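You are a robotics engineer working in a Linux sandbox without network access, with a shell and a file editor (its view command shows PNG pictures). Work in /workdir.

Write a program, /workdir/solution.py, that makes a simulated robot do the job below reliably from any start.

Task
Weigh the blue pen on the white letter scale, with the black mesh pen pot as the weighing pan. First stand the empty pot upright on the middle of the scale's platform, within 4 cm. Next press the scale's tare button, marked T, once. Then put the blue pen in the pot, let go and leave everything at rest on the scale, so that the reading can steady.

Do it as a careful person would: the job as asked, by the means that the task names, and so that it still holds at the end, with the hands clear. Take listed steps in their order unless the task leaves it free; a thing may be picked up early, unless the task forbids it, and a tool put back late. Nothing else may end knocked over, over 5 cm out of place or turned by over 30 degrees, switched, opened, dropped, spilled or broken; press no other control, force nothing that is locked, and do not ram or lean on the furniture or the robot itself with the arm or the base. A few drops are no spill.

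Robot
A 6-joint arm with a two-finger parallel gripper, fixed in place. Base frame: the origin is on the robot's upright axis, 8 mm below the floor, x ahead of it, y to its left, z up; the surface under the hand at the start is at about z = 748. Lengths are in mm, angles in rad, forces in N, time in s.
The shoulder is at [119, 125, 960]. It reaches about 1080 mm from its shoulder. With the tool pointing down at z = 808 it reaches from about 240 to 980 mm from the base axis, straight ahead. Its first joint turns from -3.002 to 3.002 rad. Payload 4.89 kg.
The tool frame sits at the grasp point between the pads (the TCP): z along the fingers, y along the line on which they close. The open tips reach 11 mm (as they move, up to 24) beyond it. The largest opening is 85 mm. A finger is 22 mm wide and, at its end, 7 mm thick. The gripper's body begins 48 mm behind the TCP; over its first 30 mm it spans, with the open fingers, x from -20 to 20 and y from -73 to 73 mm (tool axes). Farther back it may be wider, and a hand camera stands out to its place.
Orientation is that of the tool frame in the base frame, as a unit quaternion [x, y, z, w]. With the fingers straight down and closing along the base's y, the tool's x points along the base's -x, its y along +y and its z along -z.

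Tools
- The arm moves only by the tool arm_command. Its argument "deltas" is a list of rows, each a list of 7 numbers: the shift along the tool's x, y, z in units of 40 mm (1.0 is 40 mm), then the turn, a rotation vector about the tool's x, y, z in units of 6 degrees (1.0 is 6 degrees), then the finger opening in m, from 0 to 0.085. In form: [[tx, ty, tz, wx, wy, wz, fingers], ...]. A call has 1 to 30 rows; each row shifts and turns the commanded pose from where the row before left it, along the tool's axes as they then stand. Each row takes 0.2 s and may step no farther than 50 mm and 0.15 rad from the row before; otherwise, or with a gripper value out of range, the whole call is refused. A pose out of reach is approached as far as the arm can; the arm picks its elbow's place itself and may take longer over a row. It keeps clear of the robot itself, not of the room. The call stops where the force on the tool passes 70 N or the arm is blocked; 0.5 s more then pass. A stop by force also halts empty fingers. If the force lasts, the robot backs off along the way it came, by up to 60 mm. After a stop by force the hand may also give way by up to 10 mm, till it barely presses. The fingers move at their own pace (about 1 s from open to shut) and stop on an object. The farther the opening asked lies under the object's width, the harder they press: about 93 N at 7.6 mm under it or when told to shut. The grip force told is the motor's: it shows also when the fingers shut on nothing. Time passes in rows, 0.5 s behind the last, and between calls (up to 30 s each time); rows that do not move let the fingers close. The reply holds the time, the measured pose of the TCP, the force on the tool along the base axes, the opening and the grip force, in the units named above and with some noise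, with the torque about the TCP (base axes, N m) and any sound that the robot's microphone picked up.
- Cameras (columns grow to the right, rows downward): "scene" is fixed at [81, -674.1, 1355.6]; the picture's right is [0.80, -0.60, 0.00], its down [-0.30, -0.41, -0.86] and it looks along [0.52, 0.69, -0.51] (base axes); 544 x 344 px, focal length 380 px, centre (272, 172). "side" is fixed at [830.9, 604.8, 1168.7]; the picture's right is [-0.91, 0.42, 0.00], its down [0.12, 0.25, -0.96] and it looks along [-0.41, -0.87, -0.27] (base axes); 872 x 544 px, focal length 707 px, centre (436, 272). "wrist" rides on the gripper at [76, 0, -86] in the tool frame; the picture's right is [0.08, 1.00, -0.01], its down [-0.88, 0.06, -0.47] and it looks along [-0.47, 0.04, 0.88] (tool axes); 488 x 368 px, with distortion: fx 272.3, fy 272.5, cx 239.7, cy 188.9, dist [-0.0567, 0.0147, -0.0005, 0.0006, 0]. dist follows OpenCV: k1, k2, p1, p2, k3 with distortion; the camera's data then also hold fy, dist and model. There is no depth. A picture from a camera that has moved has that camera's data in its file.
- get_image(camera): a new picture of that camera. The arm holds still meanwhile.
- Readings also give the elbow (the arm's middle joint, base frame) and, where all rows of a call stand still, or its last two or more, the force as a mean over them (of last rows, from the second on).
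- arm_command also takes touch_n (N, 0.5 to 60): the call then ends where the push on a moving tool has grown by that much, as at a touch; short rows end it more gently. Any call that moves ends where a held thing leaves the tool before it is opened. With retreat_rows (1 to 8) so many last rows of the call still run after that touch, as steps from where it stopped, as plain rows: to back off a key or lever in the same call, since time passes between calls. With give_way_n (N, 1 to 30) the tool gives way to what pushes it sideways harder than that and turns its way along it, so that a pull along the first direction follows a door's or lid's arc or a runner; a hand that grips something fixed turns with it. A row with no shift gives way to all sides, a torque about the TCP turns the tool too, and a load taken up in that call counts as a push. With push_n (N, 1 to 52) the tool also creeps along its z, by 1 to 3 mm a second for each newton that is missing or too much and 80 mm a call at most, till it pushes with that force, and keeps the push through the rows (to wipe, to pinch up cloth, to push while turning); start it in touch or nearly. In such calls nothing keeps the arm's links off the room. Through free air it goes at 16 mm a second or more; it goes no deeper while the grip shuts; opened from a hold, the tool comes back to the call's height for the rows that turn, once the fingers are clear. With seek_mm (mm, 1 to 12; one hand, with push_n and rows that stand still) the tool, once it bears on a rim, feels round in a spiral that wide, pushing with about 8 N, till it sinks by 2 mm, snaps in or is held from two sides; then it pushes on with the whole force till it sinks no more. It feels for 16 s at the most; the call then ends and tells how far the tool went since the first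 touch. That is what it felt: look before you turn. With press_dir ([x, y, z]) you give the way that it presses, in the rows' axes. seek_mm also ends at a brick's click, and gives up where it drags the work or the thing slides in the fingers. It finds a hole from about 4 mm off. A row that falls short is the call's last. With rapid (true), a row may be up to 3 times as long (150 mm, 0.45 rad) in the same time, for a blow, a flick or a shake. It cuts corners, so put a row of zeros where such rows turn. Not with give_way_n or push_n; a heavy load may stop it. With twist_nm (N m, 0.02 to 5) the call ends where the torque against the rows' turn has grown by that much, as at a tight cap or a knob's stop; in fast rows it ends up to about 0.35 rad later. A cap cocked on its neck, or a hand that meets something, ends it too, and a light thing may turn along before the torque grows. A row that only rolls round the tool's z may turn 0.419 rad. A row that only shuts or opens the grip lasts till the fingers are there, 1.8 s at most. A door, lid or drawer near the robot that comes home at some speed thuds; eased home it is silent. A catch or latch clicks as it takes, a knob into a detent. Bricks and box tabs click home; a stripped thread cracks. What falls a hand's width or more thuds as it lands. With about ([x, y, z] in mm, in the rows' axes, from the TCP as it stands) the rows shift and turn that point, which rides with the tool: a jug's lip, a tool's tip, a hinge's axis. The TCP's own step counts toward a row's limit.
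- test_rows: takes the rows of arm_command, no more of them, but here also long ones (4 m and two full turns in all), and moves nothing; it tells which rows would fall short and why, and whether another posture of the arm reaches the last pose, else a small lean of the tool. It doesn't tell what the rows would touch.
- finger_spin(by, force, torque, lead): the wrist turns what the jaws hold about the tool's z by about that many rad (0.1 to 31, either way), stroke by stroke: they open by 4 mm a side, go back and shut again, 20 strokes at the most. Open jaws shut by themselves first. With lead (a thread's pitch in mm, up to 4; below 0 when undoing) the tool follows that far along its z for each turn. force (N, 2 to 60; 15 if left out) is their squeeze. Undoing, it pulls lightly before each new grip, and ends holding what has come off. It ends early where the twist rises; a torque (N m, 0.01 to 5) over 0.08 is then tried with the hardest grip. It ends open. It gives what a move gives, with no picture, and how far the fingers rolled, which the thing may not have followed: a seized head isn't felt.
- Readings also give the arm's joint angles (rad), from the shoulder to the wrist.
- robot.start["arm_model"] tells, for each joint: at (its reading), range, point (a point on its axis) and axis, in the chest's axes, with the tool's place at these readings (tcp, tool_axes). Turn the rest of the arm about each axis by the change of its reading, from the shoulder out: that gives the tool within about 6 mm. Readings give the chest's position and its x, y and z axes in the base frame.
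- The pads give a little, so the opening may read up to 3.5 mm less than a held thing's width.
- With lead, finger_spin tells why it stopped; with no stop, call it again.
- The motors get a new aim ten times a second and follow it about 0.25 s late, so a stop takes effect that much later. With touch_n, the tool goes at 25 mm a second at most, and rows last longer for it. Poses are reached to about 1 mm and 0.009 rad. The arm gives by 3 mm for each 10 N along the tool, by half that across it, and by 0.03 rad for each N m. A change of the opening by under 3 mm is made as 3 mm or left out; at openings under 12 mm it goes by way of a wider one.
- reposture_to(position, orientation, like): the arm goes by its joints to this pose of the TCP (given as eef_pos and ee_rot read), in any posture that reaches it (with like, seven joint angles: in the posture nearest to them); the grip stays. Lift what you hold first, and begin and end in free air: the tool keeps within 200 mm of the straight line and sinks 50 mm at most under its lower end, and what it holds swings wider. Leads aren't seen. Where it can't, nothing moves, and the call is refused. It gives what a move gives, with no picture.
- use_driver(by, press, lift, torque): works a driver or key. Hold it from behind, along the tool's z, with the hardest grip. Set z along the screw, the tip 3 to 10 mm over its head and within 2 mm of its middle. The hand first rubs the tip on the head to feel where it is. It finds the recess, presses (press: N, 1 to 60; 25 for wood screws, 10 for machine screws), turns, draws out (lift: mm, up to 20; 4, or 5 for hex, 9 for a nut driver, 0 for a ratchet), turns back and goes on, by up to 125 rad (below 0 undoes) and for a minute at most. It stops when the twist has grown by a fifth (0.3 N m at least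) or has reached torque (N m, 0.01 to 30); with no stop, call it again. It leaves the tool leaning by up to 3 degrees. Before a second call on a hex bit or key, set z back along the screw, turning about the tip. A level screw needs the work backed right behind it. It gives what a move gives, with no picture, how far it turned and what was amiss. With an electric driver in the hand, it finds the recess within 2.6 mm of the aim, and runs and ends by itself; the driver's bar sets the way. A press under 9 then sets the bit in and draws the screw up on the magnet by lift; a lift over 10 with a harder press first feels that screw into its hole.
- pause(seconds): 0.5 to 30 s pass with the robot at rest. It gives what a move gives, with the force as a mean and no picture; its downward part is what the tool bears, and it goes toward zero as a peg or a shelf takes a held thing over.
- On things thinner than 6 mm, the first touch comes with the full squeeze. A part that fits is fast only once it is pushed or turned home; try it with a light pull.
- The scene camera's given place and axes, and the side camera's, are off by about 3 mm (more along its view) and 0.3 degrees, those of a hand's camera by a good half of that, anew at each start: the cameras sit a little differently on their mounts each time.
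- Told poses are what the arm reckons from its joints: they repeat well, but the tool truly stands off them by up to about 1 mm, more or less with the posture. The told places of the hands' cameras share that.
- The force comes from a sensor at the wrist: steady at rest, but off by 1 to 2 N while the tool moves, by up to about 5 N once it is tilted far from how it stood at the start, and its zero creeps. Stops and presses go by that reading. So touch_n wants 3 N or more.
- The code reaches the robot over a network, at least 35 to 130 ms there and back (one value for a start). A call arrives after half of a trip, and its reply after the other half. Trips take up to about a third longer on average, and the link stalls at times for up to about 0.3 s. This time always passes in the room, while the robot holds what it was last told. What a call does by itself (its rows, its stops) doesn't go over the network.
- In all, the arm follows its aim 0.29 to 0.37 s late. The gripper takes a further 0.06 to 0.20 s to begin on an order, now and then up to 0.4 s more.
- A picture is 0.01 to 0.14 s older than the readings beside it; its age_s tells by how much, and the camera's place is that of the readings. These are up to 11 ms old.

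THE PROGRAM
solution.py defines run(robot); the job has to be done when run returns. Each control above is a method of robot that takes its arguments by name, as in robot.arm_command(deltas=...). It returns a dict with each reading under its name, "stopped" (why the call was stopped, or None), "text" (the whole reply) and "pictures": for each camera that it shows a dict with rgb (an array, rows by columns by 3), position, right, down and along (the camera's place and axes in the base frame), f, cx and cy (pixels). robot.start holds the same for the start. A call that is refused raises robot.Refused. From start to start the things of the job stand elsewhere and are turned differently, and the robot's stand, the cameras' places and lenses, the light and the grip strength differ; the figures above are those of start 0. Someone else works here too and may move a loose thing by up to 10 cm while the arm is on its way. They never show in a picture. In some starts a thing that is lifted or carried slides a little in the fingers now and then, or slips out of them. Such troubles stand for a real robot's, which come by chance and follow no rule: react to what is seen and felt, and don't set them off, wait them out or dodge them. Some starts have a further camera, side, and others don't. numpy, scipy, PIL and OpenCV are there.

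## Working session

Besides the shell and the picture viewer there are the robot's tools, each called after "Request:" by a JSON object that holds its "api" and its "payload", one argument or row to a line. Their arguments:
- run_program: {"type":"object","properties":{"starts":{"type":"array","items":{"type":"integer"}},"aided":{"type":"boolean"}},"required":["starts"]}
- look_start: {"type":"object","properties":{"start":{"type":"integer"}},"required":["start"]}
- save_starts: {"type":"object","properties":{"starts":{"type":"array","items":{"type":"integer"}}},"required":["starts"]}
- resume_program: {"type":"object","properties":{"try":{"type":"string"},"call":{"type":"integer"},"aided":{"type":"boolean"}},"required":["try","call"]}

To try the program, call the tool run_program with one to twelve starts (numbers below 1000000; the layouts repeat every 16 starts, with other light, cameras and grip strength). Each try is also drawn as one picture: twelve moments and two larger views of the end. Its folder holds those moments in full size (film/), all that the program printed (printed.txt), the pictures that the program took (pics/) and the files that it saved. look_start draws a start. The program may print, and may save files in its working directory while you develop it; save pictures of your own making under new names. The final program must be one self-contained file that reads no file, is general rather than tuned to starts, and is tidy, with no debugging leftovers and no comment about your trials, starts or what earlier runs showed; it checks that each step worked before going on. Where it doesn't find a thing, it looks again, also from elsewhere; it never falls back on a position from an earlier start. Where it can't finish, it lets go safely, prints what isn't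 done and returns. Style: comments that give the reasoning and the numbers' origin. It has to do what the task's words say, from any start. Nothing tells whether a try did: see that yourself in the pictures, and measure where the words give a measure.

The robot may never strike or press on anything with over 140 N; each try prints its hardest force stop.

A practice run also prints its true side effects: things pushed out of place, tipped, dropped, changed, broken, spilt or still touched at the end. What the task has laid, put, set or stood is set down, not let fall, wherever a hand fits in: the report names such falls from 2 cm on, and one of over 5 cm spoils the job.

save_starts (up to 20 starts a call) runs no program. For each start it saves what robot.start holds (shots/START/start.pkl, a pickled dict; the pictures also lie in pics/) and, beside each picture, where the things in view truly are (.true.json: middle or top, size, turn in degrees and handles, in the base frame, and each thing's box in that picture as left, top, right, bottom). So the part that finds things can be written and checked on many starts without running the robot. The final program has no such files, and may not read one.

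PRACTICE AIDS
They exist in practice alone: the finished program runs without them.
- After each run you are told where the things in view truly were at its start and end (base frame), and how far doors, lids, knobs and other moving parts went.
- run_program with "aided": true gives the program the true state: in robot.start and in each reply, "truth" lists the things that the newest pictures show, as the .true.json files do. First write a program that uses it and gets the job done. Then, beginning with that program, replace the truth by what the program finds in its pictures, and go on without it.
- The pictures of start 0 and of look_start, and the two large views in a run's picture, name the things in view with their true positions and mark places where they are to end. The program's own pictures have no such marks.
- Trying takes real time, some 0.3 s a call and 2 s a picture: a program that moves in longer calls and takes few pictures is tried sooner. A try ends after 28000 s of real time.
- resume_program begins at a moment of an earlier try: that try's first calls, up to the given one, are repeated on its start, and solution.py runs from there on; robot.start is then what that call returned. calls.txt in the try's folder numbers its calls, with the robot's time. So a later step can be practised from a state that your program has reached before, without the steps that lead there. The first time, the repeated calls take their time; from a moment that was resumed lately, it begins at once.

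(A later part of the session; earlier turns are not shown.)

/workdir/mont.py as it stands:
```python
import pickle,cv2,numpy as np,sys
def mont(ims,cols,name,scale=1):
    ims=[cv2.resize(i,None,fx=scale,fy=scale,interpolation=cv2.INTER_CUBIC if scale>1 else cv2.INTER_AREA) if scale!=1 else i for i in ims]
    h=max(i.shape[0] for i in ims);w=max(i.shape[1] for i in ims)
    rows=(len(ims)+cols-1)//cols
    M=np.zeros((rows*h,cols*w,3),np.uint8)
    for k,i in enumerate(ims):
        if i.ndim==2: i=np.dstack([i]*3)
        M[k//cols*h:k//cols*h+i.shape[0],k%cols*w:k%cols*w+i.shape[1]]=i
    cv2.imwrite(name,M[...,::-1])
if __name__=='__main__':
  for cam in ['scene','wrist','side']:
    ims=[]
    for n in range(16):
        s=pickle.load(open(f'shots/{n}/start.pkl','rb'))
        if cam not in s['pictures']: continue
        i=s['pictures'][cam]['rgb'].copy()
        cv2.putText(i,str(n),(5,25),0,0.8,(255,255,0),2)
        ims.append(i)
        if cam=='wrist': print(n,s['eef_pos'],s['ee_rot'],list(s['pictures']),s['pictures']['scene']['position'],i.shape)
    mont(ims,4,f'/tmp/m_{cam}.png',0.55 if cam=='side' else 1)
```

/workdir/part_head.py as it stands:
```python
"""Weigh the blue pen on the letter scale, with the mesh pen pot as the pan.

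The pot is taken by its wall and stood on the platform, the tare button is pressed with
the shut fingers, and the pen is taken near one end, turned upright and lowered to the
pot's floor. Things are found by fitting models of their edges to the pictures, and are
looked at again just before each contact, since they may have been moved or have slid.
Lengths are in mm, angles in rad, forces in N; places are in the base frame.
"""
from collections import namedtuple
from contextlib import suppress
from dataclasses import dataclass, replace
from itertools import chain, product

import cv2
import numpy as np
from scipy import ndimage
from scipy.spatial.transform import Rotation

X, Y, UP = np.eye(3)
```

```bash
cd /workdir && cat runs/015_start37/trace.txt | cut -c1-260 | head -150; ls runs/015_start37; cat runs/015_start37/printed.txt | head -50
```

```text
[1.1] pic 0 wrist look_around
[4.4] # 3 travel 7  [593.0, -233.5, 1009.8] [-0.2, 0.1, -0.7] 85.1 j7 -0.234 
[5.5] pic 1 wrist triangulate
[8.2] # 6 travel 4  [650.3, -171.4, 985.6] [-0.4, 0.5, -0.2] 85.1 j7 -0.108 
[9.2] pic 2 wrist triangulate
[12.3] # 9 travel 6  [589.2, -307.9, 984.9] [1.0, 1.2, -0.4] 85.1 j7 -0.346 
[13.4] pic 3 wrist triangulate
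[13.4] TRI scale [-1.9 -1.4  0.5] [-0.9 -1.5 -0.1]
[15.8] pic 4 wrist look_around
[15.8] pic 5 scene look_around
[24.9] # 15 travel 13  [595.2, 42.3, 958.4] [-0.3, 0.6, 0.7] 85.1 j7 -0.145 
[26.0] pic 6 wrist measure_pot
[27.6] # 18 travel 3  [592.7, -37.4, 960.1] [0.1, 1.1, -0.5] 85.1 j7 -0.302 
[28.7] pic 7 wrist measure_pot
[28.7] POT [-0.8 -2.2  1.1] tilt 0.0 0 [-1.3 -2.3]
[33.7] # 21 close_in 1  [592.7, -37.3, 960.1] [0.3, 1.0, -0.4] 40.3 j7 -0.3 
[37.9] # 22 travel 17  [567.6, -10.6, 960.1] [0.4, 0.3, 0.1] 40.3 j7 1.3 
[39.3] # 23 travel 3  [568.5, -11.0, 894.6] [0.3, -0.1, 0.0] 40.3 j7 1.302 
[40.4] pic 8 wrist close_in
[41.6] # 26 close_in 1  [566.8, -9.4, 893.5] [-0.3, -0.2, 0.2] 40.3 j7 1.299 
[41.6] HOVER pot [-1.9 -0.9  1.1] tilt 0.0 0 [-1.3 -2.3] 
[44.6] # 27 pick_pot 11 5 [566.2, -8.9, 838.5] [-0.7, 0.7, 0.2] 40.3 j7 1.3 
[45.7] pic 9 wrist take
[47.6] # 30 take 1  [566.1, -8.9, 838.5] [-0.3, 0.7, 0.3] 4.0 j7 1.299 
[50.3] # 32 lift_pot 4  [565.9, -8.9, 867.8] [-0.4, 0.6, -0.8] 4.0 j7 1.299 
[51.4] pic 10 wrist check_hold
[51.4] HOLD pot [-1.5 -0.5 -0.2] tilt 0.8 0 [-1.3 -2.3] [0.59 0.31 0.5 ] [-1.5 -1.3 -7.3]
[51.4] pic 11 scene update_scale
[54.7] # 36 set_pot_down 7  [570.7, -38.1, 870.1] [0.2, 1.4, 4.0] 4.8 j7 1.243 stopped in row 5: the force on the tool passed its
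[54.7] PRINT Setback: a move was stopped in row 5: the force on the tool passed its limit at 92 N (the readings are from after the stop).
[56.4] # 37 lift_pot 1  [571.6, -38.2, 869.8] [0.0, 1.0, 8.1] 0.0 j7 1.244 
[57.5] pic 12 wrist check_hold
[57.5] PRINT Setback: the pot has slipped out of the fingers.
[59.0] # 40 release 5  [570.8, -37.4, 898.6] [0.2, 0.9, -0.1] 0.0 j7 1.244 stopped in row 4: the held thing left the tool; th
[60.4] # 41 rise 3  [570.8, -37.4, 959.5] [0.0, -0.3, 0.0] 0.0 j7 1.244 
[62.5] # 42 view 1  [570.8, -37.4, 959.6] [0.1, 0.0, -0.1] 85.1 j7 1.244 
[66.8] # 43 travel 17  [605.8, 44.1, 959.7] [-0.3, -0.4, -0.4] 85.1 j7 -0.148 
[67.9] pic 13 wrist measure_pot
[69.4] # 46 travel 3  [603.6, -36.1, 960.8] [-0.5, 0.0, 0.0] 85.1 j7 -0.298 
[70.5] pic 14 wrist measure_pot
[70.5] POT [-0.7 -2.2  0.8] tilt 0.0 0 [-1.3 -2.3]
[74.3] # 49 close_in 1  [603.6, -36.0, 960.8] [-0.8, 0.1, 0.0] 40.3 j7 -0.297 
[78.7] # 50 travel 18  [569.9, -33.6, 959.2] [0.4, 0.0, -0.3] 40.3 j7 1.293 
[80.0] # 51 travel 3  [569.9, -32.2, 893.8] [0.4, 0.5, -0.1] 40.3 j7 1.293 
[81.2] pic 15 wrist close_in
[81.2] PRINT Setback: the pot is no longer where it was.
[83.9] # 54 release 5  [570.0, -32.3, 938.8] [-0.4, 0.3, -0.8] 40.3 j7 1.293 
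[84.9] # 55 rise 1  [569.9, -32.4, 959.6] [-0.4, 0.2, -0.7] 40.3 j7 1.293 
[86.5] # 56 view 1  [569.9, -32.4, 959.6] [-0.1, 0.4, -0.8] 85.1 j7 1.293 
[90.7] # 57 travel 17  [604.9, 21.2, 959.6] [-0.1, -0.1, -0.3] 85.1 j7 -0.148 
[91.8] pic 16 wrist measure_pot
[93.3] # 60 travel 3  [599.7, -58.1, 959.7] [-0.4, 0.0, -0.4] 85.1 j7 -0.304 
[94.4] pic 17 wrist measure_pot
[94.4] POT [-0.6 -1.7  1.3] tilt 0.0 0 [-1.3 -2.3]
[98.5] # 63 close_in 1  [599.4, -58.1, 959.8] [0.1, 0.3, -0.8] 40.3 j7 -0.302 
[102.9] # 64 travel 18  [532.0, -71.1, 959.9] [-0.1, 0.7, -0.4] 40.3 j7 1.271 
[104.3] # 65 travel 3  [530.9, -71.2, 894.4] [0.7, -0.3, 1.0] 40.3 j7 1.267 
[105.4] pic 18 wrist close_in
[106.7] # 68 close_in 1  [530.1, -70.5, 893.8] [0.6, 0.9, 0.2] 40.3 j7 1.272 
[106.7] HOVER pot [-1.7 -0.1  1.3] tilt 0.0 0 [-1.3 -2.3] 
[109.7] # 69 pick_pot 11 5 [530.5, -69.5, 838.9] [0.4, 0.0, 0.7] 40.3 j7 1.283 
[110.8] pic 19 wrist take
[112.6] # 72 take 1  [530.6, -69.6, 838.9] [0.0, 0.1, 0.6] 3.5 j7 1.283 
[115.3] # 74 lift_pot 4  [530.6, -69.6, 867.6] [-0.1, 0.1, -1.3] 3.5 j7 1.283 
[116.5] pic 20 wrist check_hold
[116.5] HOLD pot [-1.1 -0.9 -0.1] tilt 0.9 0 [-1.3 -2.3] [0.51 0.39 0.48] [-1.1 -0.8 -5.8]
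[116.5] pic 21 scene update_scale
[120.5] # 78 set_pot_down 7  [574.1, -170.5, 869.9] [-0.7, 1.0, -1.8] 3.5 j7 1.145 
[121.6] pic 22 wrist check_hold
[121.6] HOLD pot [-0.1 -0.6 -1.4] tilt 1.2 0 [-1.3 -2.3] [0.52 0.45 0.42] [-1.4 -0.  -5.3]
[121.6] pic 23 scene update_scale
[125.5] # 82 set_pot_down 6  [608.6, -251.8, 870.5] [0.0, 0.0, -1.2] 3.5 j7 1.059 
[126.6] pic 24 wrist check_hold
[126.6] HOLD pot [-0.8 -1.6 -0.8] tilt 2.2 0 [-1.3 -2.3] [0.62 0.29 0.46] [-2.3  0.8 -2.9]
[126.6] pic 25 scene update_scale
[131.0] # 86 set_pot_down 14 3 [608.5, -251.9, 861.3] [-0.4, 0.4, 1.0] 3.5 j7 1.059 stopped in row 9: the force on the tool changed by
[132.4] # 87 release 1  [608.5, -251.8, 861.3] [-0.1, 0.8, 0.9] 28.0 j7 1.059 
[134.2] # 88 release 5  [608.4, -251.7, 905.9] [-0.2, 0.7, -0.1] 28.0 j7 1.059 
[135.3] # 89 rise 2  [608.4, -251.6, 959.8] [0.0, 0.5, -0.5] 28.0 j7 1.059 
[137.7] # 90 view 1  [608.4, -251.6, 959.8] [0.1, 0.3, -0.4] 85.1 j7 1.059 
[141.5] # 91 travel 15  [664.3, -206.7, 959.4] [-0.4, 0.4, 0.2] 85.1 j7 -0.164 
[142.6] pic 26 wrist measure_pot
[144.1] # 94 travel 3  [634.2, -280.9, 959.6] [0.3, -0.2, 0.3] 85.1 j7 -0.281 
[145.2] pic 27 wrist measure_pot
[145.2] POT [-1.  -2.   0.7] tilt 0.0 0 [-1.3 -2.3]
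[148.8] # 97 travel 2  [627.0, -240.6, 960.3] [-0.5, 0.2, -0.2] 85.1 j7 -0.227 
[149.9] pic 28 wrist stand_pot
[151.7] # 100 travel 4  [540.2, -254.2, 959.2] [0.4, 1.0, 0.6] 85.1 j7 -0.271 
[152.7] # 101 travel 1  [540.3, -254.0, 940.8] [-0.5, 0.8, 0.2] 85.1 j7 -0.26 
[153.8] pic 29 wrist read_display
[153.8] WIDTH 49.5
[155.2] # 104 rise 1  [540.7, -254.5, 959.3] [-0.6, 0.6, 0.3] 85.1 j7 -0.26 
[156.2] # 105 travel 1  [539.9, -254.9, 960.2] [-0.4, 0.4, -0.8] 85.1 j7 -0.265 
[157.3] pic 30 wrist reach_button
[159.6] # 108 close_in 1  [539.8, -254.9, 960.3] [-0.5, 0.4, -0.5] 0.0 j7 -0.264 
[161.8] # 109 travel 7  [548.7, -332.2, 959.1] [0.6, -0.4, -0.3] 0.0 j7 -0.988 
[163.6] # 110 travel 5  [548.6, -331.8, 840.0] [-0.4, 0.9, 0.4] 0.0 j7 -0.986 
[164.7] pic 31 wrist close_in
[165.9] # 113 close_in 1  [548.9, -331.6, 840.0] [-0.2, 0.6, 0.7] 0.0 j7 -0.983 
[165.9] HOVER scale [-1.1 -2.2  0.5] [-0.5 -1.9 -0.1] 
[167.0] pic 32 wrist reach_button
[169.8] # 116 reach_button 9 5 [548.3, -332.1, 797.7] [0.1, -0.4, 0.0] 0.0 j7 -0.984 
[175.3] # 117 tare 24 10 [548.1, -332.2, 817.3] [-0.5, 0.2, 0.0] 0.0 j7 -0.984 
[179.7] # 119 rise 5  [548.0, -331.9, 959.5] [0.1, 0.5, -0.5] 0.0 j7 -0.984 
[181.8] # 120 view 1  [548.0, -332.0, 959.6] [0.2, 0.3, -0.4] 84.8 j7 -0.984 
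[184.0] # 121 travel 7  [542.0, -255.1, 959.6] [-0.5, 0.3, 0.4] 84.8 j7 -0.26 
[185.0] # 122 travel 1  [540.3, -255.3, 940.6] [0.1, 0.2, 0.5] 84.8 j7 -0.264 
[186.1] pic 33 wrist read_display
[186.1] WIDTH 29.5
[187.5] pic 34 wrist look_around
[192.1] # 127 rise 1  [540.2, -255.1, 959.6] [0.2, -0.1, 0.3] 84.8 j7 -0.264 
[195.1] # 128 travel 11  [455.8, -537.0, 984.1] [-0.4, 0.8, 0.1] 84.8 j7 -0.243 
[196.2] pic 35 wrist triangulate
[200.9] # 131 travel 3  [532.7, -518.6, 959.9] [-0.2, -0.2, -0.5] 84.8 j7 -0.129 
[202.1] pic 36 wrist triangulate
[207.2] # 134 travel 5  [422.8, -607.2, 960.1] [0.6, 0.4, -0.3] 84.8 j7 -0.328 
[208.3] pic 37 wrist triangulate
[208.3] TRI pen [ 0.3 -0.6  1.7] pitch 0.9 0 -4.0
[212.1] pic 38 wrist pick_pen
[212.1] COST -44 2.48
[212.1] COST 44 3.04
[214.0] # 139 close_in 1  [422.9, -607.1, 960.2] [0.5, 0.6, -1.0] 27.5 j7 -0.332 
[219.9] # 140 travel 26  [479.4, -524.2, 959.5] [0.1, -0.3, 0.3] 27.5 j7 -2.463 
[221.9] # 141 travel 6  [479.9, -523.8, 803.7] [-0.3, -0.8, 1.1] 27.5 j7 -2.461 
[223.1] pic 39 wrist close_in
[224.4] # 144 close_in 1  [481.9, -523.0, 803.8] [-0.3, -0.8, 0.5] 27.5 j7 -2.457 
[224.4] HOVER pen [2.7 0.1 1.7] pitch 0.9 0 -4.0 -44
[226.6] # 145 pick_pen 7 4 [479.3, -537.6, 784.2] [-0.1, -0.2, 0.4] 27.5 j7 -2.475 
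[230.5] # 146 pick_pen 22 3 [479.4, -537.3, 770.4] [-0.4, -0.2, 1.2] 27.5 j7 -2.475 stopped in row 17: the force on the tool changed b
[231.5] # 147 pick_pen 1  [479.5, -537.3, 771.4] [-0.3, 0.2, 0.9] 27.5 j7 -2.475 
[232.6] pic 40 wrist take
[234.2] # 150 take 1  [479.5, -537.3, 771.9] [-0.4, -0.2, 2.2] 10.4 j7 -2.475 
[236.7] # 152 raise_pen 3  [479.4, -537.1, 814.6] [-0.2, -0.3, -0.2] 10.4 j7 -2.475 
[242.1] # 153 raise_pen 23  [479.6, -538.0, 914.8] [0.0, 0.3, -1.3] 10.4 j7 -0.735 
[243.2] pic 41 wrist check_hold
[243.2] HOLD pen [-0.7 -2.8  1.6] pitch -73.3 78 -4.0 [0.73 0.86 0.76 0.75 0.59] [-7.3 -1.3 23.1]
[246.3] # 156 stand_pen 5  [479.0, -537.4, 1008.5] [0.2, -0.2, -0.9] 10.4 j7 -0.735 
[250.1] # 157 stand_pen 15  [653.7, -261.7, 1008.5] [-0.3, -0.3, 0.3] 10.4 j7 -0.197 
[251.2] pic 42 wrist check_hold
[251.2] HOLD pen [-0.8 -2.   0.8] pitch -76.0 81 -4.0 [0.74 0.7  0.77 0.7  0.56] [-7.2 -0.9 22.4]
[257.6] # 160 stand_pen 22 4 [639.3, -255.8, 901.1] [-0.3, 0.0, -1.1] 10.4 j7 -0.206 
[261.1] # 161 stand_pen 18 3 [640.4, -256.0, 890.2] [0.2, 0.0, 0.8] 10.4 j7 -0.206 stopped in row 15: the force on the tool changed b
[262.6] # 162 release 1  [640.4, -256.0, 890.2] [-0.2, 0.4, 0.0] 28.5 j7 -0.206 
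[264.4] # 163 release 5  [606.9, -242.4, 916.9] [-0.1, 0.2, 0.4] 28.5 j7 -0.227 
[265.6] # 164 rise 2  [607.3, -242.7, 960.2] [-0.5, 1.0, -0.1] 28.5 j7 -0.227 
[267.3] # 165 view 1  [607.4, -242.7, 960.3] [-0.8, 1.2, -0.2] 85.1 j7 -0.227 
[270.3] # 166 travel 11  [663.5, -207.1, 960.4] [0.0, 0.2, 0.1] 85.1 j7 -0.164 
[271.4] pic 43 wrist measure_pot
[273.0] # 169 travel 3  [634.9, -280.9, 960.0] [0.1, 0.1, 0.5] 85.1 j7 -0.284 
[274.1] pic 44 wrist measure_pot
calls.txt
film
film.png
log.pkl
pics
printed.txt
solution.py
trace.txt
[54.7] Setback: a move was stopped in row 5: the force on the tool passed its limit at 92 N (the readings are from af
[57.5] Setback: the pot has slipped out of the fingers.
[81.2] Setback: the pot is no longer where it was.
[292.3] Done: the pen rests in the pot on the tared scale.
```

```bash
cd /workdir && sed -n 290,412p part_job.py
```

```text
    def sight_pot(self, picture):
        """The pot in this picture: on the scale, on the desk, or tipped after a slip."""
        size = self.pot.size if self.pot else None
        finds = [find(POT, picture, z, size) for z in (self.desk, self.scale.origin[2])]
        if finds[1] and beside_scale(self.scale, finds[1].origin) > 0:
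            finds.pop()
        if self.pot and not any(finds):
            return find_tipped_pot(picture, self.desk, size)
        return best_of(filter(None, finds), picture)

    def measure_pot(self, sighting):
        """Look at the pot from two sides; gives the pictures if they agree on its pose."""
        pictures = [self.view(sighting.point(50 * UP), (10, y, 0)) for y in (40, -40)]
        pot = self.sight_pot(pictures[1]) or self.sight_pot(pictures[0])
        if not pot:
            return None
        if not self.pot:
            pot = fit(pot, pictures, (2, 2, 2), size=0.02, stretch=(0, 0, 0.03))
        tipped = fit(pot, pictures, (3, 3, 6), (0.08, 0.08, 0), pivot=50 * UP)
        # Propped on the scale's edge it leans 13 degrees or more; the fit errs by 2.
        if tipped.tilt() > np.radians(6):
            pot = tipped
        else:
            pot = fit(replace(tipped, axes=np.eye(3)), pictures, (2, 2, 2))
        if not all(support(pot, picture) for picture in pictures):
            return None
        self.pot = pot
        return pictures

    def locate_pot(self):
        """Measure the pot, searching for it unless it is near where it last was."""
        last = [self.pot] if self.pot else []
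        for sighting in chain(last, map(self.sight_pot, self.look_around())):
            pictures = sighting and self.measure_pot(sighting)
            if pictures:
                return pictures
        raise Setback("the pot is nowhere to be seen")

    def close_in(self, thing, grasp, opening, distance):
        """Stop short of the thing's grasp, and correct the aim by a picture from there."""
        place, axes = grasp(thing)
        self.arm.grip(opening)
        self.travel(place - distance * axes[:, 2], axes)
        seen = find_again(thing, self.arm.look())
        if not seen or apart(grasp(seen)[0], place) > 12:
            raise Setback(f"the {thing.shape.name} is no longer where it was")
        self.arm.move(grasp(seen)[0] - distance * axes[:, 2], axes)
        return seen

    # ---- holding things

    def in_tool_frame(self, thing):
        arm = self.arm
        return replace(thing, origin=(thing.origin - arm.place) @ arm.axes,
                       axes=arm.axes.T @ thing.axes)

    def holding(self):
        return self.hold is not None and self.arm.gap > EMPTY_GAP

    def in_hand(self):
        """The held thing in the base frame."""
        arm, thing = self.arm, self.hold.thing
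        if not self.holding():
            raise Setback(f"the {thing.shape.name} has slipped out of the fingers")
        return replace(thing, origin=arm.place + arm.axes @ thing.origin, axes=arm.axes @ thing.axes)

    def take(self, thing, spot, long_axis, widths):
        """Shut the fingers on the thing's spot, if a last look shows it between them."""
        arm = self.arm
        seen = find_again(thing, arm.look())
        if not seen or apart(seen.point(spot), thing.point(spot)) > 7:
            raise Setback(f"the {thing.shape.name} is not between the fingers")
        arm.grip(0)
        arm.wait(0.5)
        if not widths[0] < arm.gap < widths[1]:
            raise Setback(f"the fingers did not shut on the {thing.shape.name}")
        # The jaws centre the spot and line the thing up with the pads.
        held = self.in_tool_frame(seen)
        along = held.axes @ long_axis
        axes = turn_onto(along, along * (1, 0, 1)) @ held.axes
        origin = held.point(spot) * (1, 0, 1) - axes @ (spot * held.size)
        self.hold = Hold(replace(held, origin=origin, axes=axes), spot, arm.place, arm.axes)

    def check_hold(self, shift, turn):
        """See how the held thing sits now; a wider search catches a larger slide."""
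        picture = self.arm.look()
        expected = self.in_hand()
        seen, far = (fit(expected, [picture], np.multiply(shift, wide), np.multiply(turn, wide),
                         pivot=self.hold.spot, slack=2.5 * wide) for wide in (1, 3))
        if matches_of(far, picture).sum() > matches_of(seen, picture).sum() + 0.1:
            seen = far
        # The fingers hide some of the edges, so only the rim or the barrel has to show.
        if matches_of(seen, picture)[0] >= seen.shape.edges[0].least:
            self.hold = self.hold._replace(thing=self.in_tool_frame(seen))
        return picture

    def tcp_for(self, spot, target, axes):
        """Where the TCP has to be for a spot of the held thing to lie on the target."""
        return target - axes @ self.hold.thing.point(spot)

    def release(self):
        """Open the fingers and draw them out along their own length."""
        arm = self.arm
        self.hold = None
        if arm.gap > EMPTY_GAP:
            arm.grip(max(arm.opening, PEN_OPENING))
        if arm.place[2] < self.desk + CRUISE - 5:
            arm.move(arm.place - 45 * arm.axes[:, 2], step=15)

    def lay_down(self, place, axes):
        """Carry the held thing high over the others, lower it towards a pose, and release it."""
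        arm = self.arm
        arm.move(at_height(arm.place, self.desk + CRUISE + 60))
        arm.move(at_height(place, arm.place[2]), axes)
        arm.move(place + 40 * UP)
        arm.feel(place, 2, 4)
        self.release()

    def let_go(self):
        """Put back what is still held, free the fingers and lift the hand clear."""
        if self.holding():
            self.lay_down(self.hold.place, self.hold.axes)
```

```bash
cd /workdir && cat ml.py hist.py; python hist.py runs/015_start37 | head -40; ls runs/015_start37/pics | head -40; sed -n 30,45p runs/015_start37/calls.txt | cut -c1-300
```

```text
import sys,pickle,re
from mont import *
L=pickle.load(open(sys.argv[1]+'/log.pkl','rb'))
pat=sys.argv[2] if len(sys.argv)>2 else '.'
ims=[]
for n,e in enumerate(L):
    if re.search(pat,f"{n}:"+e['tag']+':'+e['cam']):
        i=e['pic']['rgb'].copy()
        if i.shape[1]>488: i=cv2.resize(i,None,fx=488/i.shape[1],fy=488/i.shape[1],interpolation=cv2.INTER_AREA)
        cv2.putText(i,f"{n}:"+e['tag'],(5,22),0,0.7,(255,255,0),2); ims.append(i)
mont(ims,int(sys.argv[3]) if len(sys.argv)>3 else 4,'/tmp/a.png',float(sys.argv[4]) if len(sys.argv)>4 else 1)
import pickle,sys
L=pickle.load(open(sys.argv[1]+'/log.pkl','rb')); last={}
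for n,e in enumerate(L):
    for k in ('pen pot','pen','letter scale','pencil'):
        t=e['T'].get(k)
        if t:
            v=(t['centre'],t['yaw'],t['tilt'])
            if last.get(k)!=v: print(n,e['tag'],k,*v)
            last[k]=v
0 look_around pen pot [608.0, -9.0, 795.0] 132.0 0
0 look_around pen [470.0, -584.0, 749.0] -98.0 0
0 look_around letter scale [629.0, -260.0, 754.0] -81.0 0
3 triangulate pencil [362.0, -578.0, 748.0] -133.0 0
10 check_hold pen pot [605.0, -10.0, 825.0] 132.0 0
12 check_hold pen pot [609.0, -33.0, 796.0] 157.0 1
13 measure_pot pen pot [610.0, -33.0, 795.0] 157.0 0
15 close_in pen pot [571.0, -75.0, 795.0] 157.0 0
20 check_hold pen pot [569.0, -75.0, 823.0] 157.0 0
22 check_hold pen pot [612.0, -176.0, 826.0] 157.0 0
24 check_hold pen pot [647.0, -257.0, 823.0] 157.0 0
26 measure_pot pen pot [647.0, -257.0, 814.0] 157.0 0
41 check_hold pen [489.0, -541.0, 863.0] 162.0 78
42 check_hold pen [665.0, -265.0, 958.0] 157.0 81
43 measure_pot pen [651.0, -259.0, 828.0] 157.0 63
000_scene.json
000_scene.png
000_side.json
000_side.png
000_wrist.json
000_wrist.png
002_wrist.json
002_wrist.png
006_wrist.json
006_wrist.png
009_wrist.json
009_wrist.png
013_wrist.json
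013_wrist.png
015_wrist.json
015_wrist.png
016_scene.json
016_scene.png
020_wrist.json
020_wrist.png
023_wrist.json
023_wrist.png
030_wrist.json
030_wrist.png
035_wrist.json
035_wrist.png
041_wrist.json
041_wrist.png
042_scene.json
042_scene.png
046_wrist.json
046_wrist.png
054_wrist.json
054_wrist.png
057_wrist.json
057_wrist.png
064_wrist.json
064_wrist.png
072_wrist.json
072_wrist.png
30 47.6 s arm_command
31 48.7 s pause
32 50.3 s arm_command
33 51.4 s pause
34 51.5 s get_image
35 52.7 s get_image
36 54.7 s arm_command
37 56.4 s arm_command
38 57.5 s pause
39 57.6 s get_image
40 59.0 s arm_command
41 60.4 s arm_command
42 62.5 s arm_command
43 66.8 s arm_command
44 67.9 s pause
45 68.0 s get_image
```

```bash
cd /workdir && python ml.py runs/015_start37 '^(9|10|11|12|13|14):' 3 1
```

```text
(no output)
```

View /tmp/a.png

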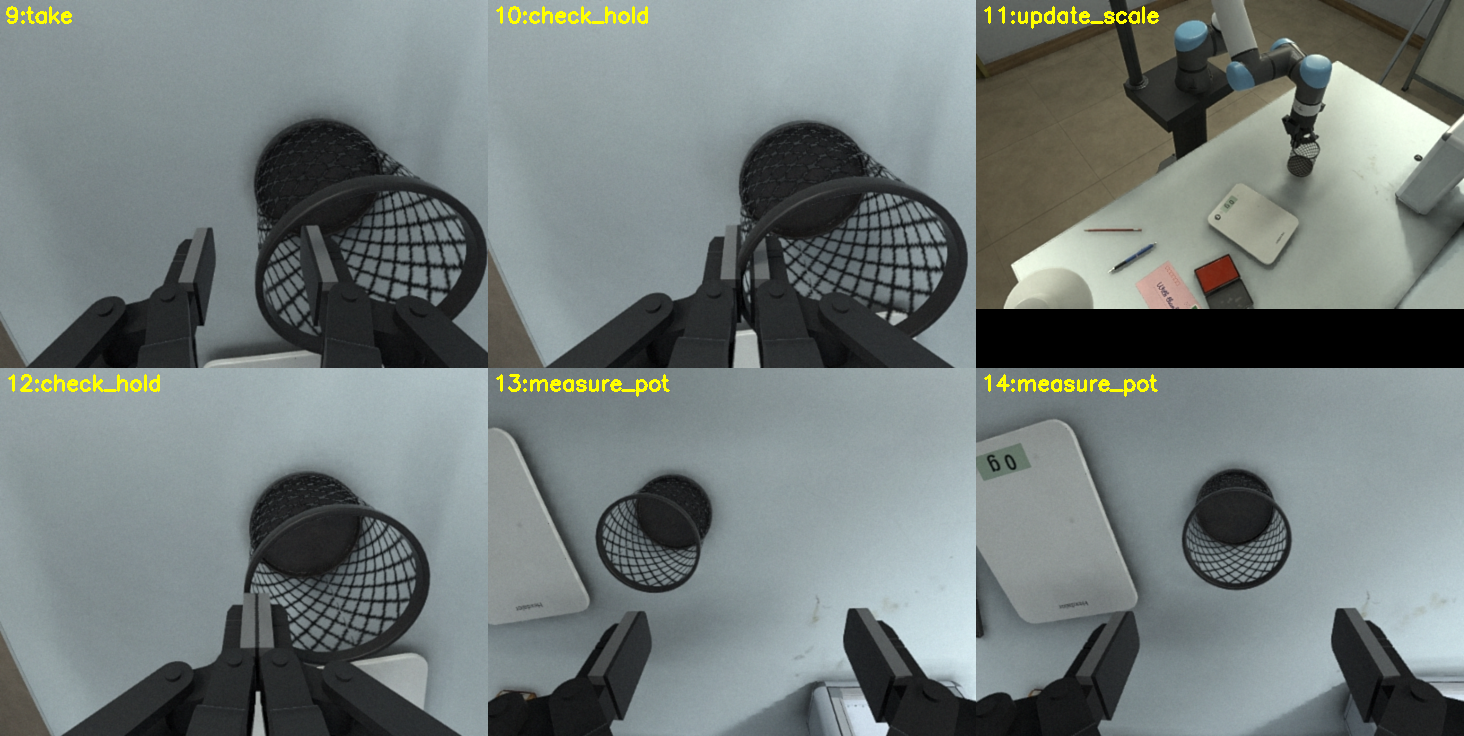

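```bash
cd /workdir && grep -l "passed its" runs/*/trace.txt runs/*/printed.txt; grep -H -B3 -A2 "pot has slipped\|left the tool" runs/*/trace.txt | grep -i "pot" | cut -c1-220 | head -60
```

```text
runs/015_start37/trace.txt
runs/015_start37/printed.txt
runs/006_start0/trace.txt-[47.3] HOLD pot [0.5 1.4 0. ] tilt 1.2 0 [-0.5 -1.7] [0.62 0.45 0.56] [1.1 1.1 0.2]
runs/006_start0/trace.txt:[51.1] # 36 carry_pot 12  [641.7, -105.7, 887.0] [-0.6, 0.5, -0.4] 0.0 j7 1.016 stopped in row 9: the held thing left the tool; th
runs/012_start4/trace.txt-[43.7] # 31 lift_pot 3  [513.7, 77.4, 799.6] [-0.5, -0.5, -1.2] 5.6 j7 1.295 
runs/012_start4/trace.txt-[45.0] # 32 _set_pot 3  [513.9, 77.6, 860.5] [-0.6, -0.2, -1.2] 5.6 j7 1.295 
runs/012_start4/trace.txt:[47.6] # 33 _set_pot 10  [503.9, 142.2, 785.9] [-3.3, 0.2, -1.0] 0.0 j7 1.963 stopped in row 10: the held thing left the tool; t
runs/015_start37/trace.txt-[56.4] # 37 lift_pot 1  [571.6, -38.2, 869.8] [0.0, 1.0, 8.1] 0.0 j7 1.244 
runs/015_start37/trace.txt:[57.5] PRINT Setback: the pot has slipped out of the fingers.
```

```bash
cd /workdir && cat part_debug.py; cat build.sh; cat part_scen.py; cat scen.sh
```

```text
# ======== debug wrapper (practice only)
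import pickle as _pk, sys as _sys, builtins as _b
_run=run; _LOG=[]; _T={}; _S={'t':0}; _F=[]
def _w(*a):
    _b.print(f"[{_S['t']}]",*a,file=_F[0],flush=True)
def print(*a):
    _b.print(f"[{_S['t']}]",*[str(x)[:110] for x in a]); _w('PRINT',*a)
class _R:
    def __init__(s,r): s.r=r; s.start=r.start; s.Refused=r.Refused; s.n=0; s.take(r.start)
    def take(s,r):
        for t in (r.get('truth') or []): _T[t['name']]=t
        if 'eef_pos' in r: s.last=r; _S['t']=r['t']
        if r.get('sound'): _w('SOUND',r['sound'])
        return r
    def arm_command(s,**k):
        s.n+=1; r=s.take(s.r.arm_command(**k)); f=_sys._getframe(3)
        if f.f_code.co_name=='move': f=f.f_back
        _w('#',s.n,f.f_code.co_name,len(k['deltas']),k.get('touch_n',''),r['eef_pos'],r['wrist_force'],r['finger_gap'],'j7',r['joint angles'][-1],(r['stopped'] or '')[:50]); return r
    def pause(s,**k): s.n+=1; return s.take(s.r.pause(**k))
    def get_image(s,camera):
        s.n+=1; r=s.take(s.r.get_image(camera=camera)); f=_sys._getframe(2)
        if f.f_code.co_name=='view': f=f.f_back
        _LOG.append(dict(tag=f.f_code.co_name,cam=camera,pic=r['pictures'][camera],p=np.array(s.last['eef_pos']),R=Rotation.from_quat(s.last['ee_rot']).as_matrix(),gap=max(0,s.last['finger_gap']),T=dict(_T)))
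        _w('pic',len(_LOG)-1,camera,f.f_code.co_name); return r
def _err(t):
    try:
        if t.shape is POT: return (t.point(50.5*UP)-_T['pen pot']['centre']).round(1),'tilt',round(np.degrees(angle_between(t.axes[:,2],UP)),1),_T['pen pot']['tilt'],(t.size*[82,82,101]-_T['pen pot']['size']).round(1)[1:]
        if t.shape is PEN: return (t.origin-_T['pen']['centre']).round(1),'pitch',round(np.degrees(np.arcsin(t.axes[2,0])),1),_T['pen']['tilt'],round(t.size[0]*146-_T['pen']['size'][0],1)
        return (t.point(PLATFORM)-_T['letter scale pan']['top']).round(1),(t.point(BUTTON)-_T['letter scale tare button']['handles'][0]).round(1)
    except KeyError: return t.origin.round(1),t.axes[:,2 if t.shape is POT else 0].round(2),t.size.round(3)
def _after(owner,name,fn):
    o=getattr(owner,name) if owner else globals()[name]
    def g(*a,**k):
        r=o(*a,**k); fn(r,*a); return r
    setattr(owner,name,g) if owner else globals().__setitem__(name,g)
_after(Job,'triangulate',lambda r,s,x:_w('TRI',x.shape.name,*(_err(r) if r else [None])))
_after(Job,'locate_pot',lambda r,s,*a:_w('POT',*_err(s.pot)))
_after(Job,'close_in',lambda r,s,*a:_w('HOVER',r.shape.name,*_err(r),s.tried[-1][0] if s.tried else ''))
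_after(Job,'check_hold',lambda r,s,*a:_w('HOLD',s.hold.thing.shape.name,*_err(s.in_hand()),matches_of(s.in_hand(),r).round(2),s.hold.thing.point(s.hold.spot).round(1)))
_after(Job,'pen_grasp_cost',lambda r,s,e,p:e.cost==0 and _w('COST',e.spot,round(r,2)))
_after(None,'reading_width',lambda r,*a:_w('WIDTH',r))
_after(None,'find_pen_in_pot',lambda r,*a:_w('INPOT',r))
def run(robot):
    _F.append(open('trace.txt','w'))
    try: _run(_R(robot))
    finally: _pk.dump(_LOG,open('log.pkl','wb'))
cd /workdir; cat part_head.py part_vision.py part_job.py > solution.py; [ "$1" = d ] && cat part_debug.py >> solution.py; python3 -c "import ast;ast.parse(open('solution.py').read())"; wc -l solution.py

# ======== practice scenarios: put things in awkward places once, then let the program recover
import os as _os, re as _re
def _scen():
    m=_re.search(r'start(\d+)',_os.getcwd()); return SCEN.get(int(m.group(1))) if m else None
_sp=Job.stand_pen; _sd=Job.set_pot_down; _done=[]
def _stand_pen(job):
    s=_scen(); arm=job.arm
    if _done or not s or s[0] not in ('flat','up','at'): return _sp(job)
    _done.append(1)
    if s[0]=='up':
        foot=-unit(job.hold.spot)*PEN_LENGTH/2; job.raise_pen(foot); p,ax=job.pen_over_pot(foot)
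        arm.move(at_height(arm.place,p[2])); arm.move(p+job.scale.axes@[s[1],s[2],0],ax)
    else:
        if s[0]=='at': t=_T[s[1]]; target=at_height(t['centre'],job.desk+s[4])+s[2]*level(np.radians(t['yaw']+90)); want=np.radians(t['yaw']+s[3])
        else: target=at_height(job.scale.point(np.array([s[1],s[2],0])),job.desk+s[4]); want=heading_of(job.scale.axes[:,0])+np.radians(s[3])
        pen=job.in_hand()
        def cost(a):
            p=job.tcp_for(0*X,target,a); hand=p+HAND_POINTS@a.T; m=job.pot.point(POT_HEIGHT*UP)
            room=np.maximum(apart(hand,m)-42,hand[:,2]-m[2]).min(); r=abs(arm.roll_at(p,a))
            return r+10*(room<5)+5*(r>2.85)
        ax=min((rotation((want+k-heading_of(pen.axes[:,0]))*UP)@arm.axes for k in (0,np.pi)),key=cost)
        while cost(ax)>10: target=target+5*UP
        p=job.tcp_for(0*X,target,ax); job.travel(p,arm.within_roll(p,ax))
    job.release(); raise Setback('practice drop %s'%(s,))
def _set_pot(job):
    s=_scen(); arm=job.arm
    if _done or not s or s[0] not in ('edge','lie'): return _sd(job)
    _done.append(1); job.lift_pot()
    if s[0]=='edge': arm.move(job.tcp_for(0*UP,job.scale.point(np.array([s[1],s[2],12])),arm.axes),step=25)
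    else:
        o=job.in_hand().origin; arm.move(arm.place+60*UP)
        ax=rotation(np.radians(50)*level(homeward(o)+np.radians(s[1])))@arm.axes
        arm.move(job.tcp_for(0*UP,at_height(o,job.desk+45),ax),ax)
    job.pot=job.in_hand(); arm.grip(60); job.release(); raise Setback('practice drop %s'%(s,))
Job.stand_pen=_stand_pen; Job.set_pot_down=_set_pot
_b.print(_os.getcwd())
cd /workdir; sh build.sh d; echo "SCEN=$1" >> solution.py; cat part_scen.py >> solution.py
```

```bash
cd /workdir && sed -n 1,300p part_vision.py
```

```text
# ---------------------------------------------------------------- geometry

def unit(v):
    return v / (np.linalg.norm(v, axis=-1, keepdims=True) + 1e-12)


def level(heading):
    """The horizontal unit vector of a heading."""
    return np.array([np.cos(heading), np.sin(heading), 0.0])


def heading_of(v):
    return np.arctan2(v[1], v[0])


def angle_between(a, b):
    return np.arccos(np.clip(unit(a) @ unit(b), -1, 1))


def apart(a, b):
    """The distance as seen from above."""
    return np.linalg.norm((a - b)[..., :2], axis=-1)


def at_height(point, z):
    return np.array([point[0], point[1], z])


def rotation(vector):
    return Rotation.from_rotvec(vector).as_matrix()


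def frame_along(direction):
    """Axes (columns) with x along the direction and y level."""
    x, y = unit(direction), unit(np.cross(UP, direction))
    return np.column_stack([x, y, np.cross(x, y)])


def turn_onto(a, b):
    """The smallest rotation that takes direction a to direction b."""
    return rotation(unit(np.cross(a, b)) * angle_between(a, b))


def crossing(eyes, targets):
    """The point nearest to the lines from the eyes to the targets, and the worst miss."""
    across = [np.eye(3) - np.outer(d, d) for d in unit(np.subtract(targets, eyes))]
    point = np.linalg.lstsq(sum(across), sum(a @ e for a, e in zip(across, eyes)), rcond=None)[0]
    return point, max(np.linalg.norm(a @ (point - e)) for a, e in zip(across, eyes))


def tip_reach(opening):
    """How far the tips stand beyond the TCP: on an arc from 24 mm shut to 11 mm open."""
    return 24 - 13 * (opening / 85) ** 2.5


# ---------------------------------------------------------------- pictures

LIGHT, GREEN, BLUE = range(3)


class Picture:
    """A picture that is read at places in the room.

    Its layers are brightness over the picture's median and two logarithmic colour ratios,
    so a step across an edge depends little on the exposure or the colour cast.
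    """

    def __init__(self, data, hand_boxes=()):
        self.eye = np.array(data["position"], float)
        self.axes = np.array([data["right"], data["down"], data["along"]], float)
        self.focal = np.array([data["f"], data.get("fy", data["f"])])
        self.centre = np.array([data["cx"], data["cy"]]) - 0.5  # to the middles of pixels
        self.distortion = data.get("dist", np.zeros(5))
        # The blur and the offset keep the grain of dark parts from passing for colour.
        rgb = cv2.GaussianBlur(np.asarray(data["rgb"], np.float32), (0, 0), 0.7)
        red, green, blue = np.log(rgb + 12).transpose(2, 0, 1)
        hand = np.zeros(rgb.shape[:2], np.uint8)
        for corners in hand_boxes:
            cv2.fillConvexPoly(hand, cv2.convexHull(self.pixels(corners).astype(np.int32)), 1)
        hidden = cv2.dilate(hand, np.ones((7, 7), np.uint8)) > 0
        grey = rgb.mean(axis=2)
        self.layers = np.dstack([grey / np.median(grey[~hidden]), green - (red + blue) / 2,
                                 blue - (red + green) / 2])
        self.layers[hidden] = np.nan

    def pixels(self, points):
        """OpenCV's lens model; its polynomial is held constant far outside the picture."""
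        local = (points - self.eye) @ self.axes.T
        depth = np.maximum(local[..., 2], 1.0)
        x, y = local[..., 0] / depth, local[..., 1] / depth
        k1, k2, p1, p2, k3 = self.distortion
        r2 = np.minimum(x * x + y * y, 2.0)
        radial = 1 + r2 * (k1 + r2 * (k2 + r2 * k3))
        bent = np.stack([x * radial + 2 * p1 * x * y + p2 * (r2 + 2 * x * x),
                         y * radial + 2 * p2 * x * y + p1 * (r2 + 2 * y * y)], axis=-1)
        return bent * self.focal + self.centre

    def read(self, points, layer):
        """The layer at a table of points; NaN outside the picture or behind the hand."""
        return cv2.remap(np.ascontiguousarray(self.layers[..., layer]),
                         self.pixels(points).astype(np.float32), None, cv2.INTER_LINEAR,
                         borderMode=cv2.BORDER_CONSTANT, borderValue=np.nan)


# ---------------------------------------------------------------- models of the things

# A line is a table of (point, tangent, outward direction). The visible edge lies `radius`
# beside it, as the outline of a wire does. Across the edge, the inside (looked at no
# deeper than `depth`) exceeds the outside by about `step` in `layer`. In a true find, the
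# edge's match (1 at best) reaches `least`; with -1 it helps the fit but may be missing.
Edge = namedtuple("Edge", "line radius depth layer step least")

# A search begins at patches that stand out in `layer` by `sign`, of about `radius`. It
# tries each patch as each of the `spots` on the thing, with so many `headings`.
Patch = namedtuple("Patch", "layer sign radius spots headings")
Shape = namedtuple("Shape", "name patch edges")


def circle(centre, radius, count, outward=1):
    angles = np.linspace(0, 2 * np.pi, count, endpoint=False)
    return np.array([(centre + radius * level(a), level(a + np.pi / 2), outward * level(a))
                     for a in angles])


def stroke(middle, along, length, outward, count):
    return np.array([(middle + s * along, along, outward)
                     for s in np.linspace(-length / 2, length / 2, count)])


def rectangle(centre, length, width, corner, count):
    """The four straight sides, without `corner` at each of their ends."""
    return np.vstack([stroke(centre + sign * out * span / 2, along, side - 2 * corner,
                             sign * out, count)
                      for out, span, along, side in ((X, length, Y, width), (Y, width, X, length))
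                      for sign in (1, -1)])


def flanks(begin, end, count):
    return np.vstack([stroke((begin + end) / 2 * X, X, end - begin, side, count)
                      for side in (Y, -Y)])


def seam(x, outward):
    """A line across the pen's upper side."""
    return stroke(np.array([x, 0, 4.5]), Y, 4, outward * X, 3)


# The measures are those of the things at size 1, read off rectified pictures. The size,
# and the proportions of pot and scale, are fitted.
# Scale: origin in the middle of its top, x towards the display. The platform is the part
# of the top behind the display.
SCALE_LENGTH, SCALE_WIDTH, SCALE_HEIGHT = 226, 175, 18.5
PLATFORM = np.array([-18.0, 0, 0])
DISPLAY = np.array([89.0, 0, 0])
BUTTON = np.array([89.0, 57, 2.4])
SCALE = Shape("scale", Patch(LIGHT, -1, 9, [BUTTON], 120), [
    Edge(rectangle(np.zeros(3), SCALE_LENGTH, SCALE_WIDTH, 22, 14), 0, 9, LIGHT, 0.25, 0.45),
    Edge(rectangle(DISPLAY, 25, 62, 4, 6), 0, 5, GREEN, 0.07, -1),
    Edge(rectangle(DISPLAY, 25, 62, 4, 6), 0, 5, LIGHT, -0.25, -1),
    Edge(circle(BUTTON, 9.2, 14), 0, 3, LIGHT, -0.6, 0.4)])
BUTTON_ALONE = SCALE._replace(edges=SCALE.edges[-1:])

# Pot: origin in the middle of its foot, z along its axis.
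POT_RADIUS, POT_HEIGHT, POT_FLOOR = 40.5, 101, 6
POT_SPOTS = list(product(range(-24, 25, 4), range(-24, 25, 4), [4]))
POT = Shape("pot", Patch(LIGHT, -1, 30, POT_SPOTS, 1), [
    Edge(circle(99 * UP, POT_RADIUS, 48), 2.3, 2.3, LIGHT, -0.6, 0.3),
    Edge(circle(99 * UP, POT_RADIUS, 48, -1), 2.3, 2.3, LIGHT, -0.6, 0.1),
    Edge(circle(5.5 * UP, 39.5, 48), 3.5, 9, LIGHT, -0.6, 0.22)])

# Pen: origin in its middle, x towards the tip. The blue barrel runs from -65 to 21 with a
# steel ring at -11.5, the black grip on to 56; the steel ends hardly show on the desk.
PEN_LENGTH, PEN_RADIUS = 146, 5
PEN_SPOTS = list(product(range(-50, 9, 6), (-1.5, 1.5), [0]))
PEN = Shape("pen", Patch(BLUE, 1, 14, PEN_SPOTS, 60), [
    Edge(flanks(-60, 18, 16), PEN_RADIUS, 5, BLUE, 0.45, 0.35),
    Edge(flanks(24, 53, 8), PEN_RADIUS, 5, LIGHT, -0.6, -1),
    Edge(np.vstack([seam(-65, -1), seam(21, 1)]), 0, 9, BLUE, 0.45, 0.25),
    Edge(seam(56, 1), 0, 9, LIGHT, -0.6, -1),
    Edge(np.vstack([seam(-11.5, 1), seam(-11.5, -1)]), 1.3, 1.3, BLUE, -0.6, -1)])


@dataclass(frozen=True)
class Thing:
    """A shape in the room, with its size along each of its own axes.

    The fields may have one more leading axis, to hold many guesses at once.
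    """
    shape: Shape
    origin: np.ndarray
    axes: np.ndarray
    size: np.ndarray

    def point(self, local):
        return self.origin + (local * self.size) @ self.axes.T

    def tilt(self):
        return angle_between(self.axes[:, 2], UP)

    def pick(self, index):
        return Thing(self.shape, self.origin[index], self.axes[index], self.size[index])


def edge_matches(guesses, picture, slack):
    """How well each edge (rows) of each guess (columns) shows in the picture.

    The layer is compared a little to either side of the edge: 1.2 pixels or 1 mm, about
    the blur, and `slack` more while the guesses are still rough.
    """
    to_room = guesses.axes.transpose(0, 2, 1)
    size = guesses.size[:, None]
    matches = []
    for edge in guesses.shape.edges:
        points = guesses.origin[:, None] + (edge.line[:, 0] * size) @ to_room
        rays = points - picture.eye
        across = unit(np.cross(edge.line[:, 1] @ to_room, rays))
        across *= np.sign((across * (edge.line[:, 2] @ to_room)).sum(-1, keepdims=True))
        pixel = np.linalg.norm(rays, axis=-1, keepdims=True) / picture.focal[0]
        reach = np.maximum(1.2 * pixel, 1.0) + slack
        outline = points + across * edge.radius * size[..., 1:2]
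        step = (picture.read(outline - across * np.minimum(reach, edge.depth), edge.layer)
                - picture.read(outline + across * reach, edge.layer))
        share = np.isfinite(step).mean(axis=1)
        # An edge that is nearly all hidden must not score by a few lucky points.
        matches.append(np.nan_to_num(np.tanh(step / edge.step)).mean(axis=1)
                       / np.maximum(share, 0.35))
    return np.array(matches)


def matches_of(thing, picture):
    return edge_matches(thing.pick(np.newaxis), picture, 0.5)[:, 0]


def support(thing, picture):
    """The sum of the thing's edge matches, or 0 where one of its edges is missing."""
    matches = matches_of(thing, picture)
    complete = all(m >= edge.least for m, edge in zip(matches, thing.shape.edges))
    return matches.sum() if complete else 0.0


def best_of(things, picture):
    """The best supported of the things, or None if none is."""
    best = max(things, key=lambda thing: support(thing, picture), default=None)
    return best if best and support(best, picture) else None


def fit(thing, pictures, shift, turn=(0, 0, 0), size=0.0, stretch=(0, 0, 0), pivot=0 * X,
        slack=2.5):
    """Move the thing to where its edges match best (by the cross-entropy method).

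    The arguments tell how far off it may be, along its own axes and about them at the pivot;
    0 holds a value fixed. A weak pull towards the given pose settles what the pictures
    leave open.
    """
    spread = np.array([*shift, *turn, size, *stretch], float)

    def varied(steps):
        steps = steps * spread
        axes = thing.axes @ rotation(steps[:, 3:6])
        origin = thing.point(pivot) + steps[:, :3] @ thing.axes.T - axes @ (pivot * thing.size)
        return Thing(thing.shape, origin, axes, thing.size * np.exp(steps[:, 6:7] + steps[:, 7:]))

    random = np.random.default_rng(0)
    mean, covariance = np.zeros(10), np.eye(10)
    for fading in np.clip(np.linspace(1, -0.4, 14), 0, 1):
        steps = random.multivariate_normal(mean, covariance, 300)
        guesses = varied(steps)
        score = np.mean([edge_matches(guesses, p, slack * fading).sum(axis=0)
                         for p in pictures], axis=0)
        score -= 0.01 * (steps[:, spread > 0] ** 2).sum(axis=1)
        best = steps[np.argsort(score)[-30:]]
        # The spread is taken about the old mean, so it stays wide while the mean travels.
        covariance = (best - mean).T @ (best - mean) / len(best) + 1e-4 * np.eye(10)
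        mean = best.mean(axis=0)
    return varied(mean[None]).pick(0)


def patches(picture, patch, z):
    """The places at height z within the arm's reach that look most like the patch."""
    cell = 3
    x, y = np.mgrid[200:1020:cell, -850:850:cell]
    places = np.dstack([x, y, np.full(x.shape, z)])
    values = patch.sign * picture.read(places, patch.layer)
    seen = np.isfinite(values)
    total, weight = (cv2.GaussianBlur(a, (0, 0), 0.5 * patch.radius / cell)
                     for a in (np.nan_to_num(values), seen.astype(np.float32)))
    smooth = np.where(seen, total / (weight + 1e-6), -np.inf)
    # It has to beat three quarters of a ring round it: the desk beside a red thing is
    # greener than its mean surroundings, but not than most of them.
    ring = np.round(circle(0 * X, 2.3 * patch.radius / cell, 12)[:, 0, :2]).astype(int)
    around = np.sort([np.roll(smooth, offset, (0, 1)) for offset in ring], axis=0)[8]
    excess = np.subtract(smooth, around, out=np.zeros_like(smooth),
                         where=seen & np.isfinite(around))
    peaks = (excess == ndimage.maximum_filter(excess, 17)) & (excess > 0.005)
    return places[peaks][np.argsort(-excess[peaks])[:20]]


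def find(shape, picture, z, size=None):
    """Search one picture for the shape, resting level with its origin at height z.
```

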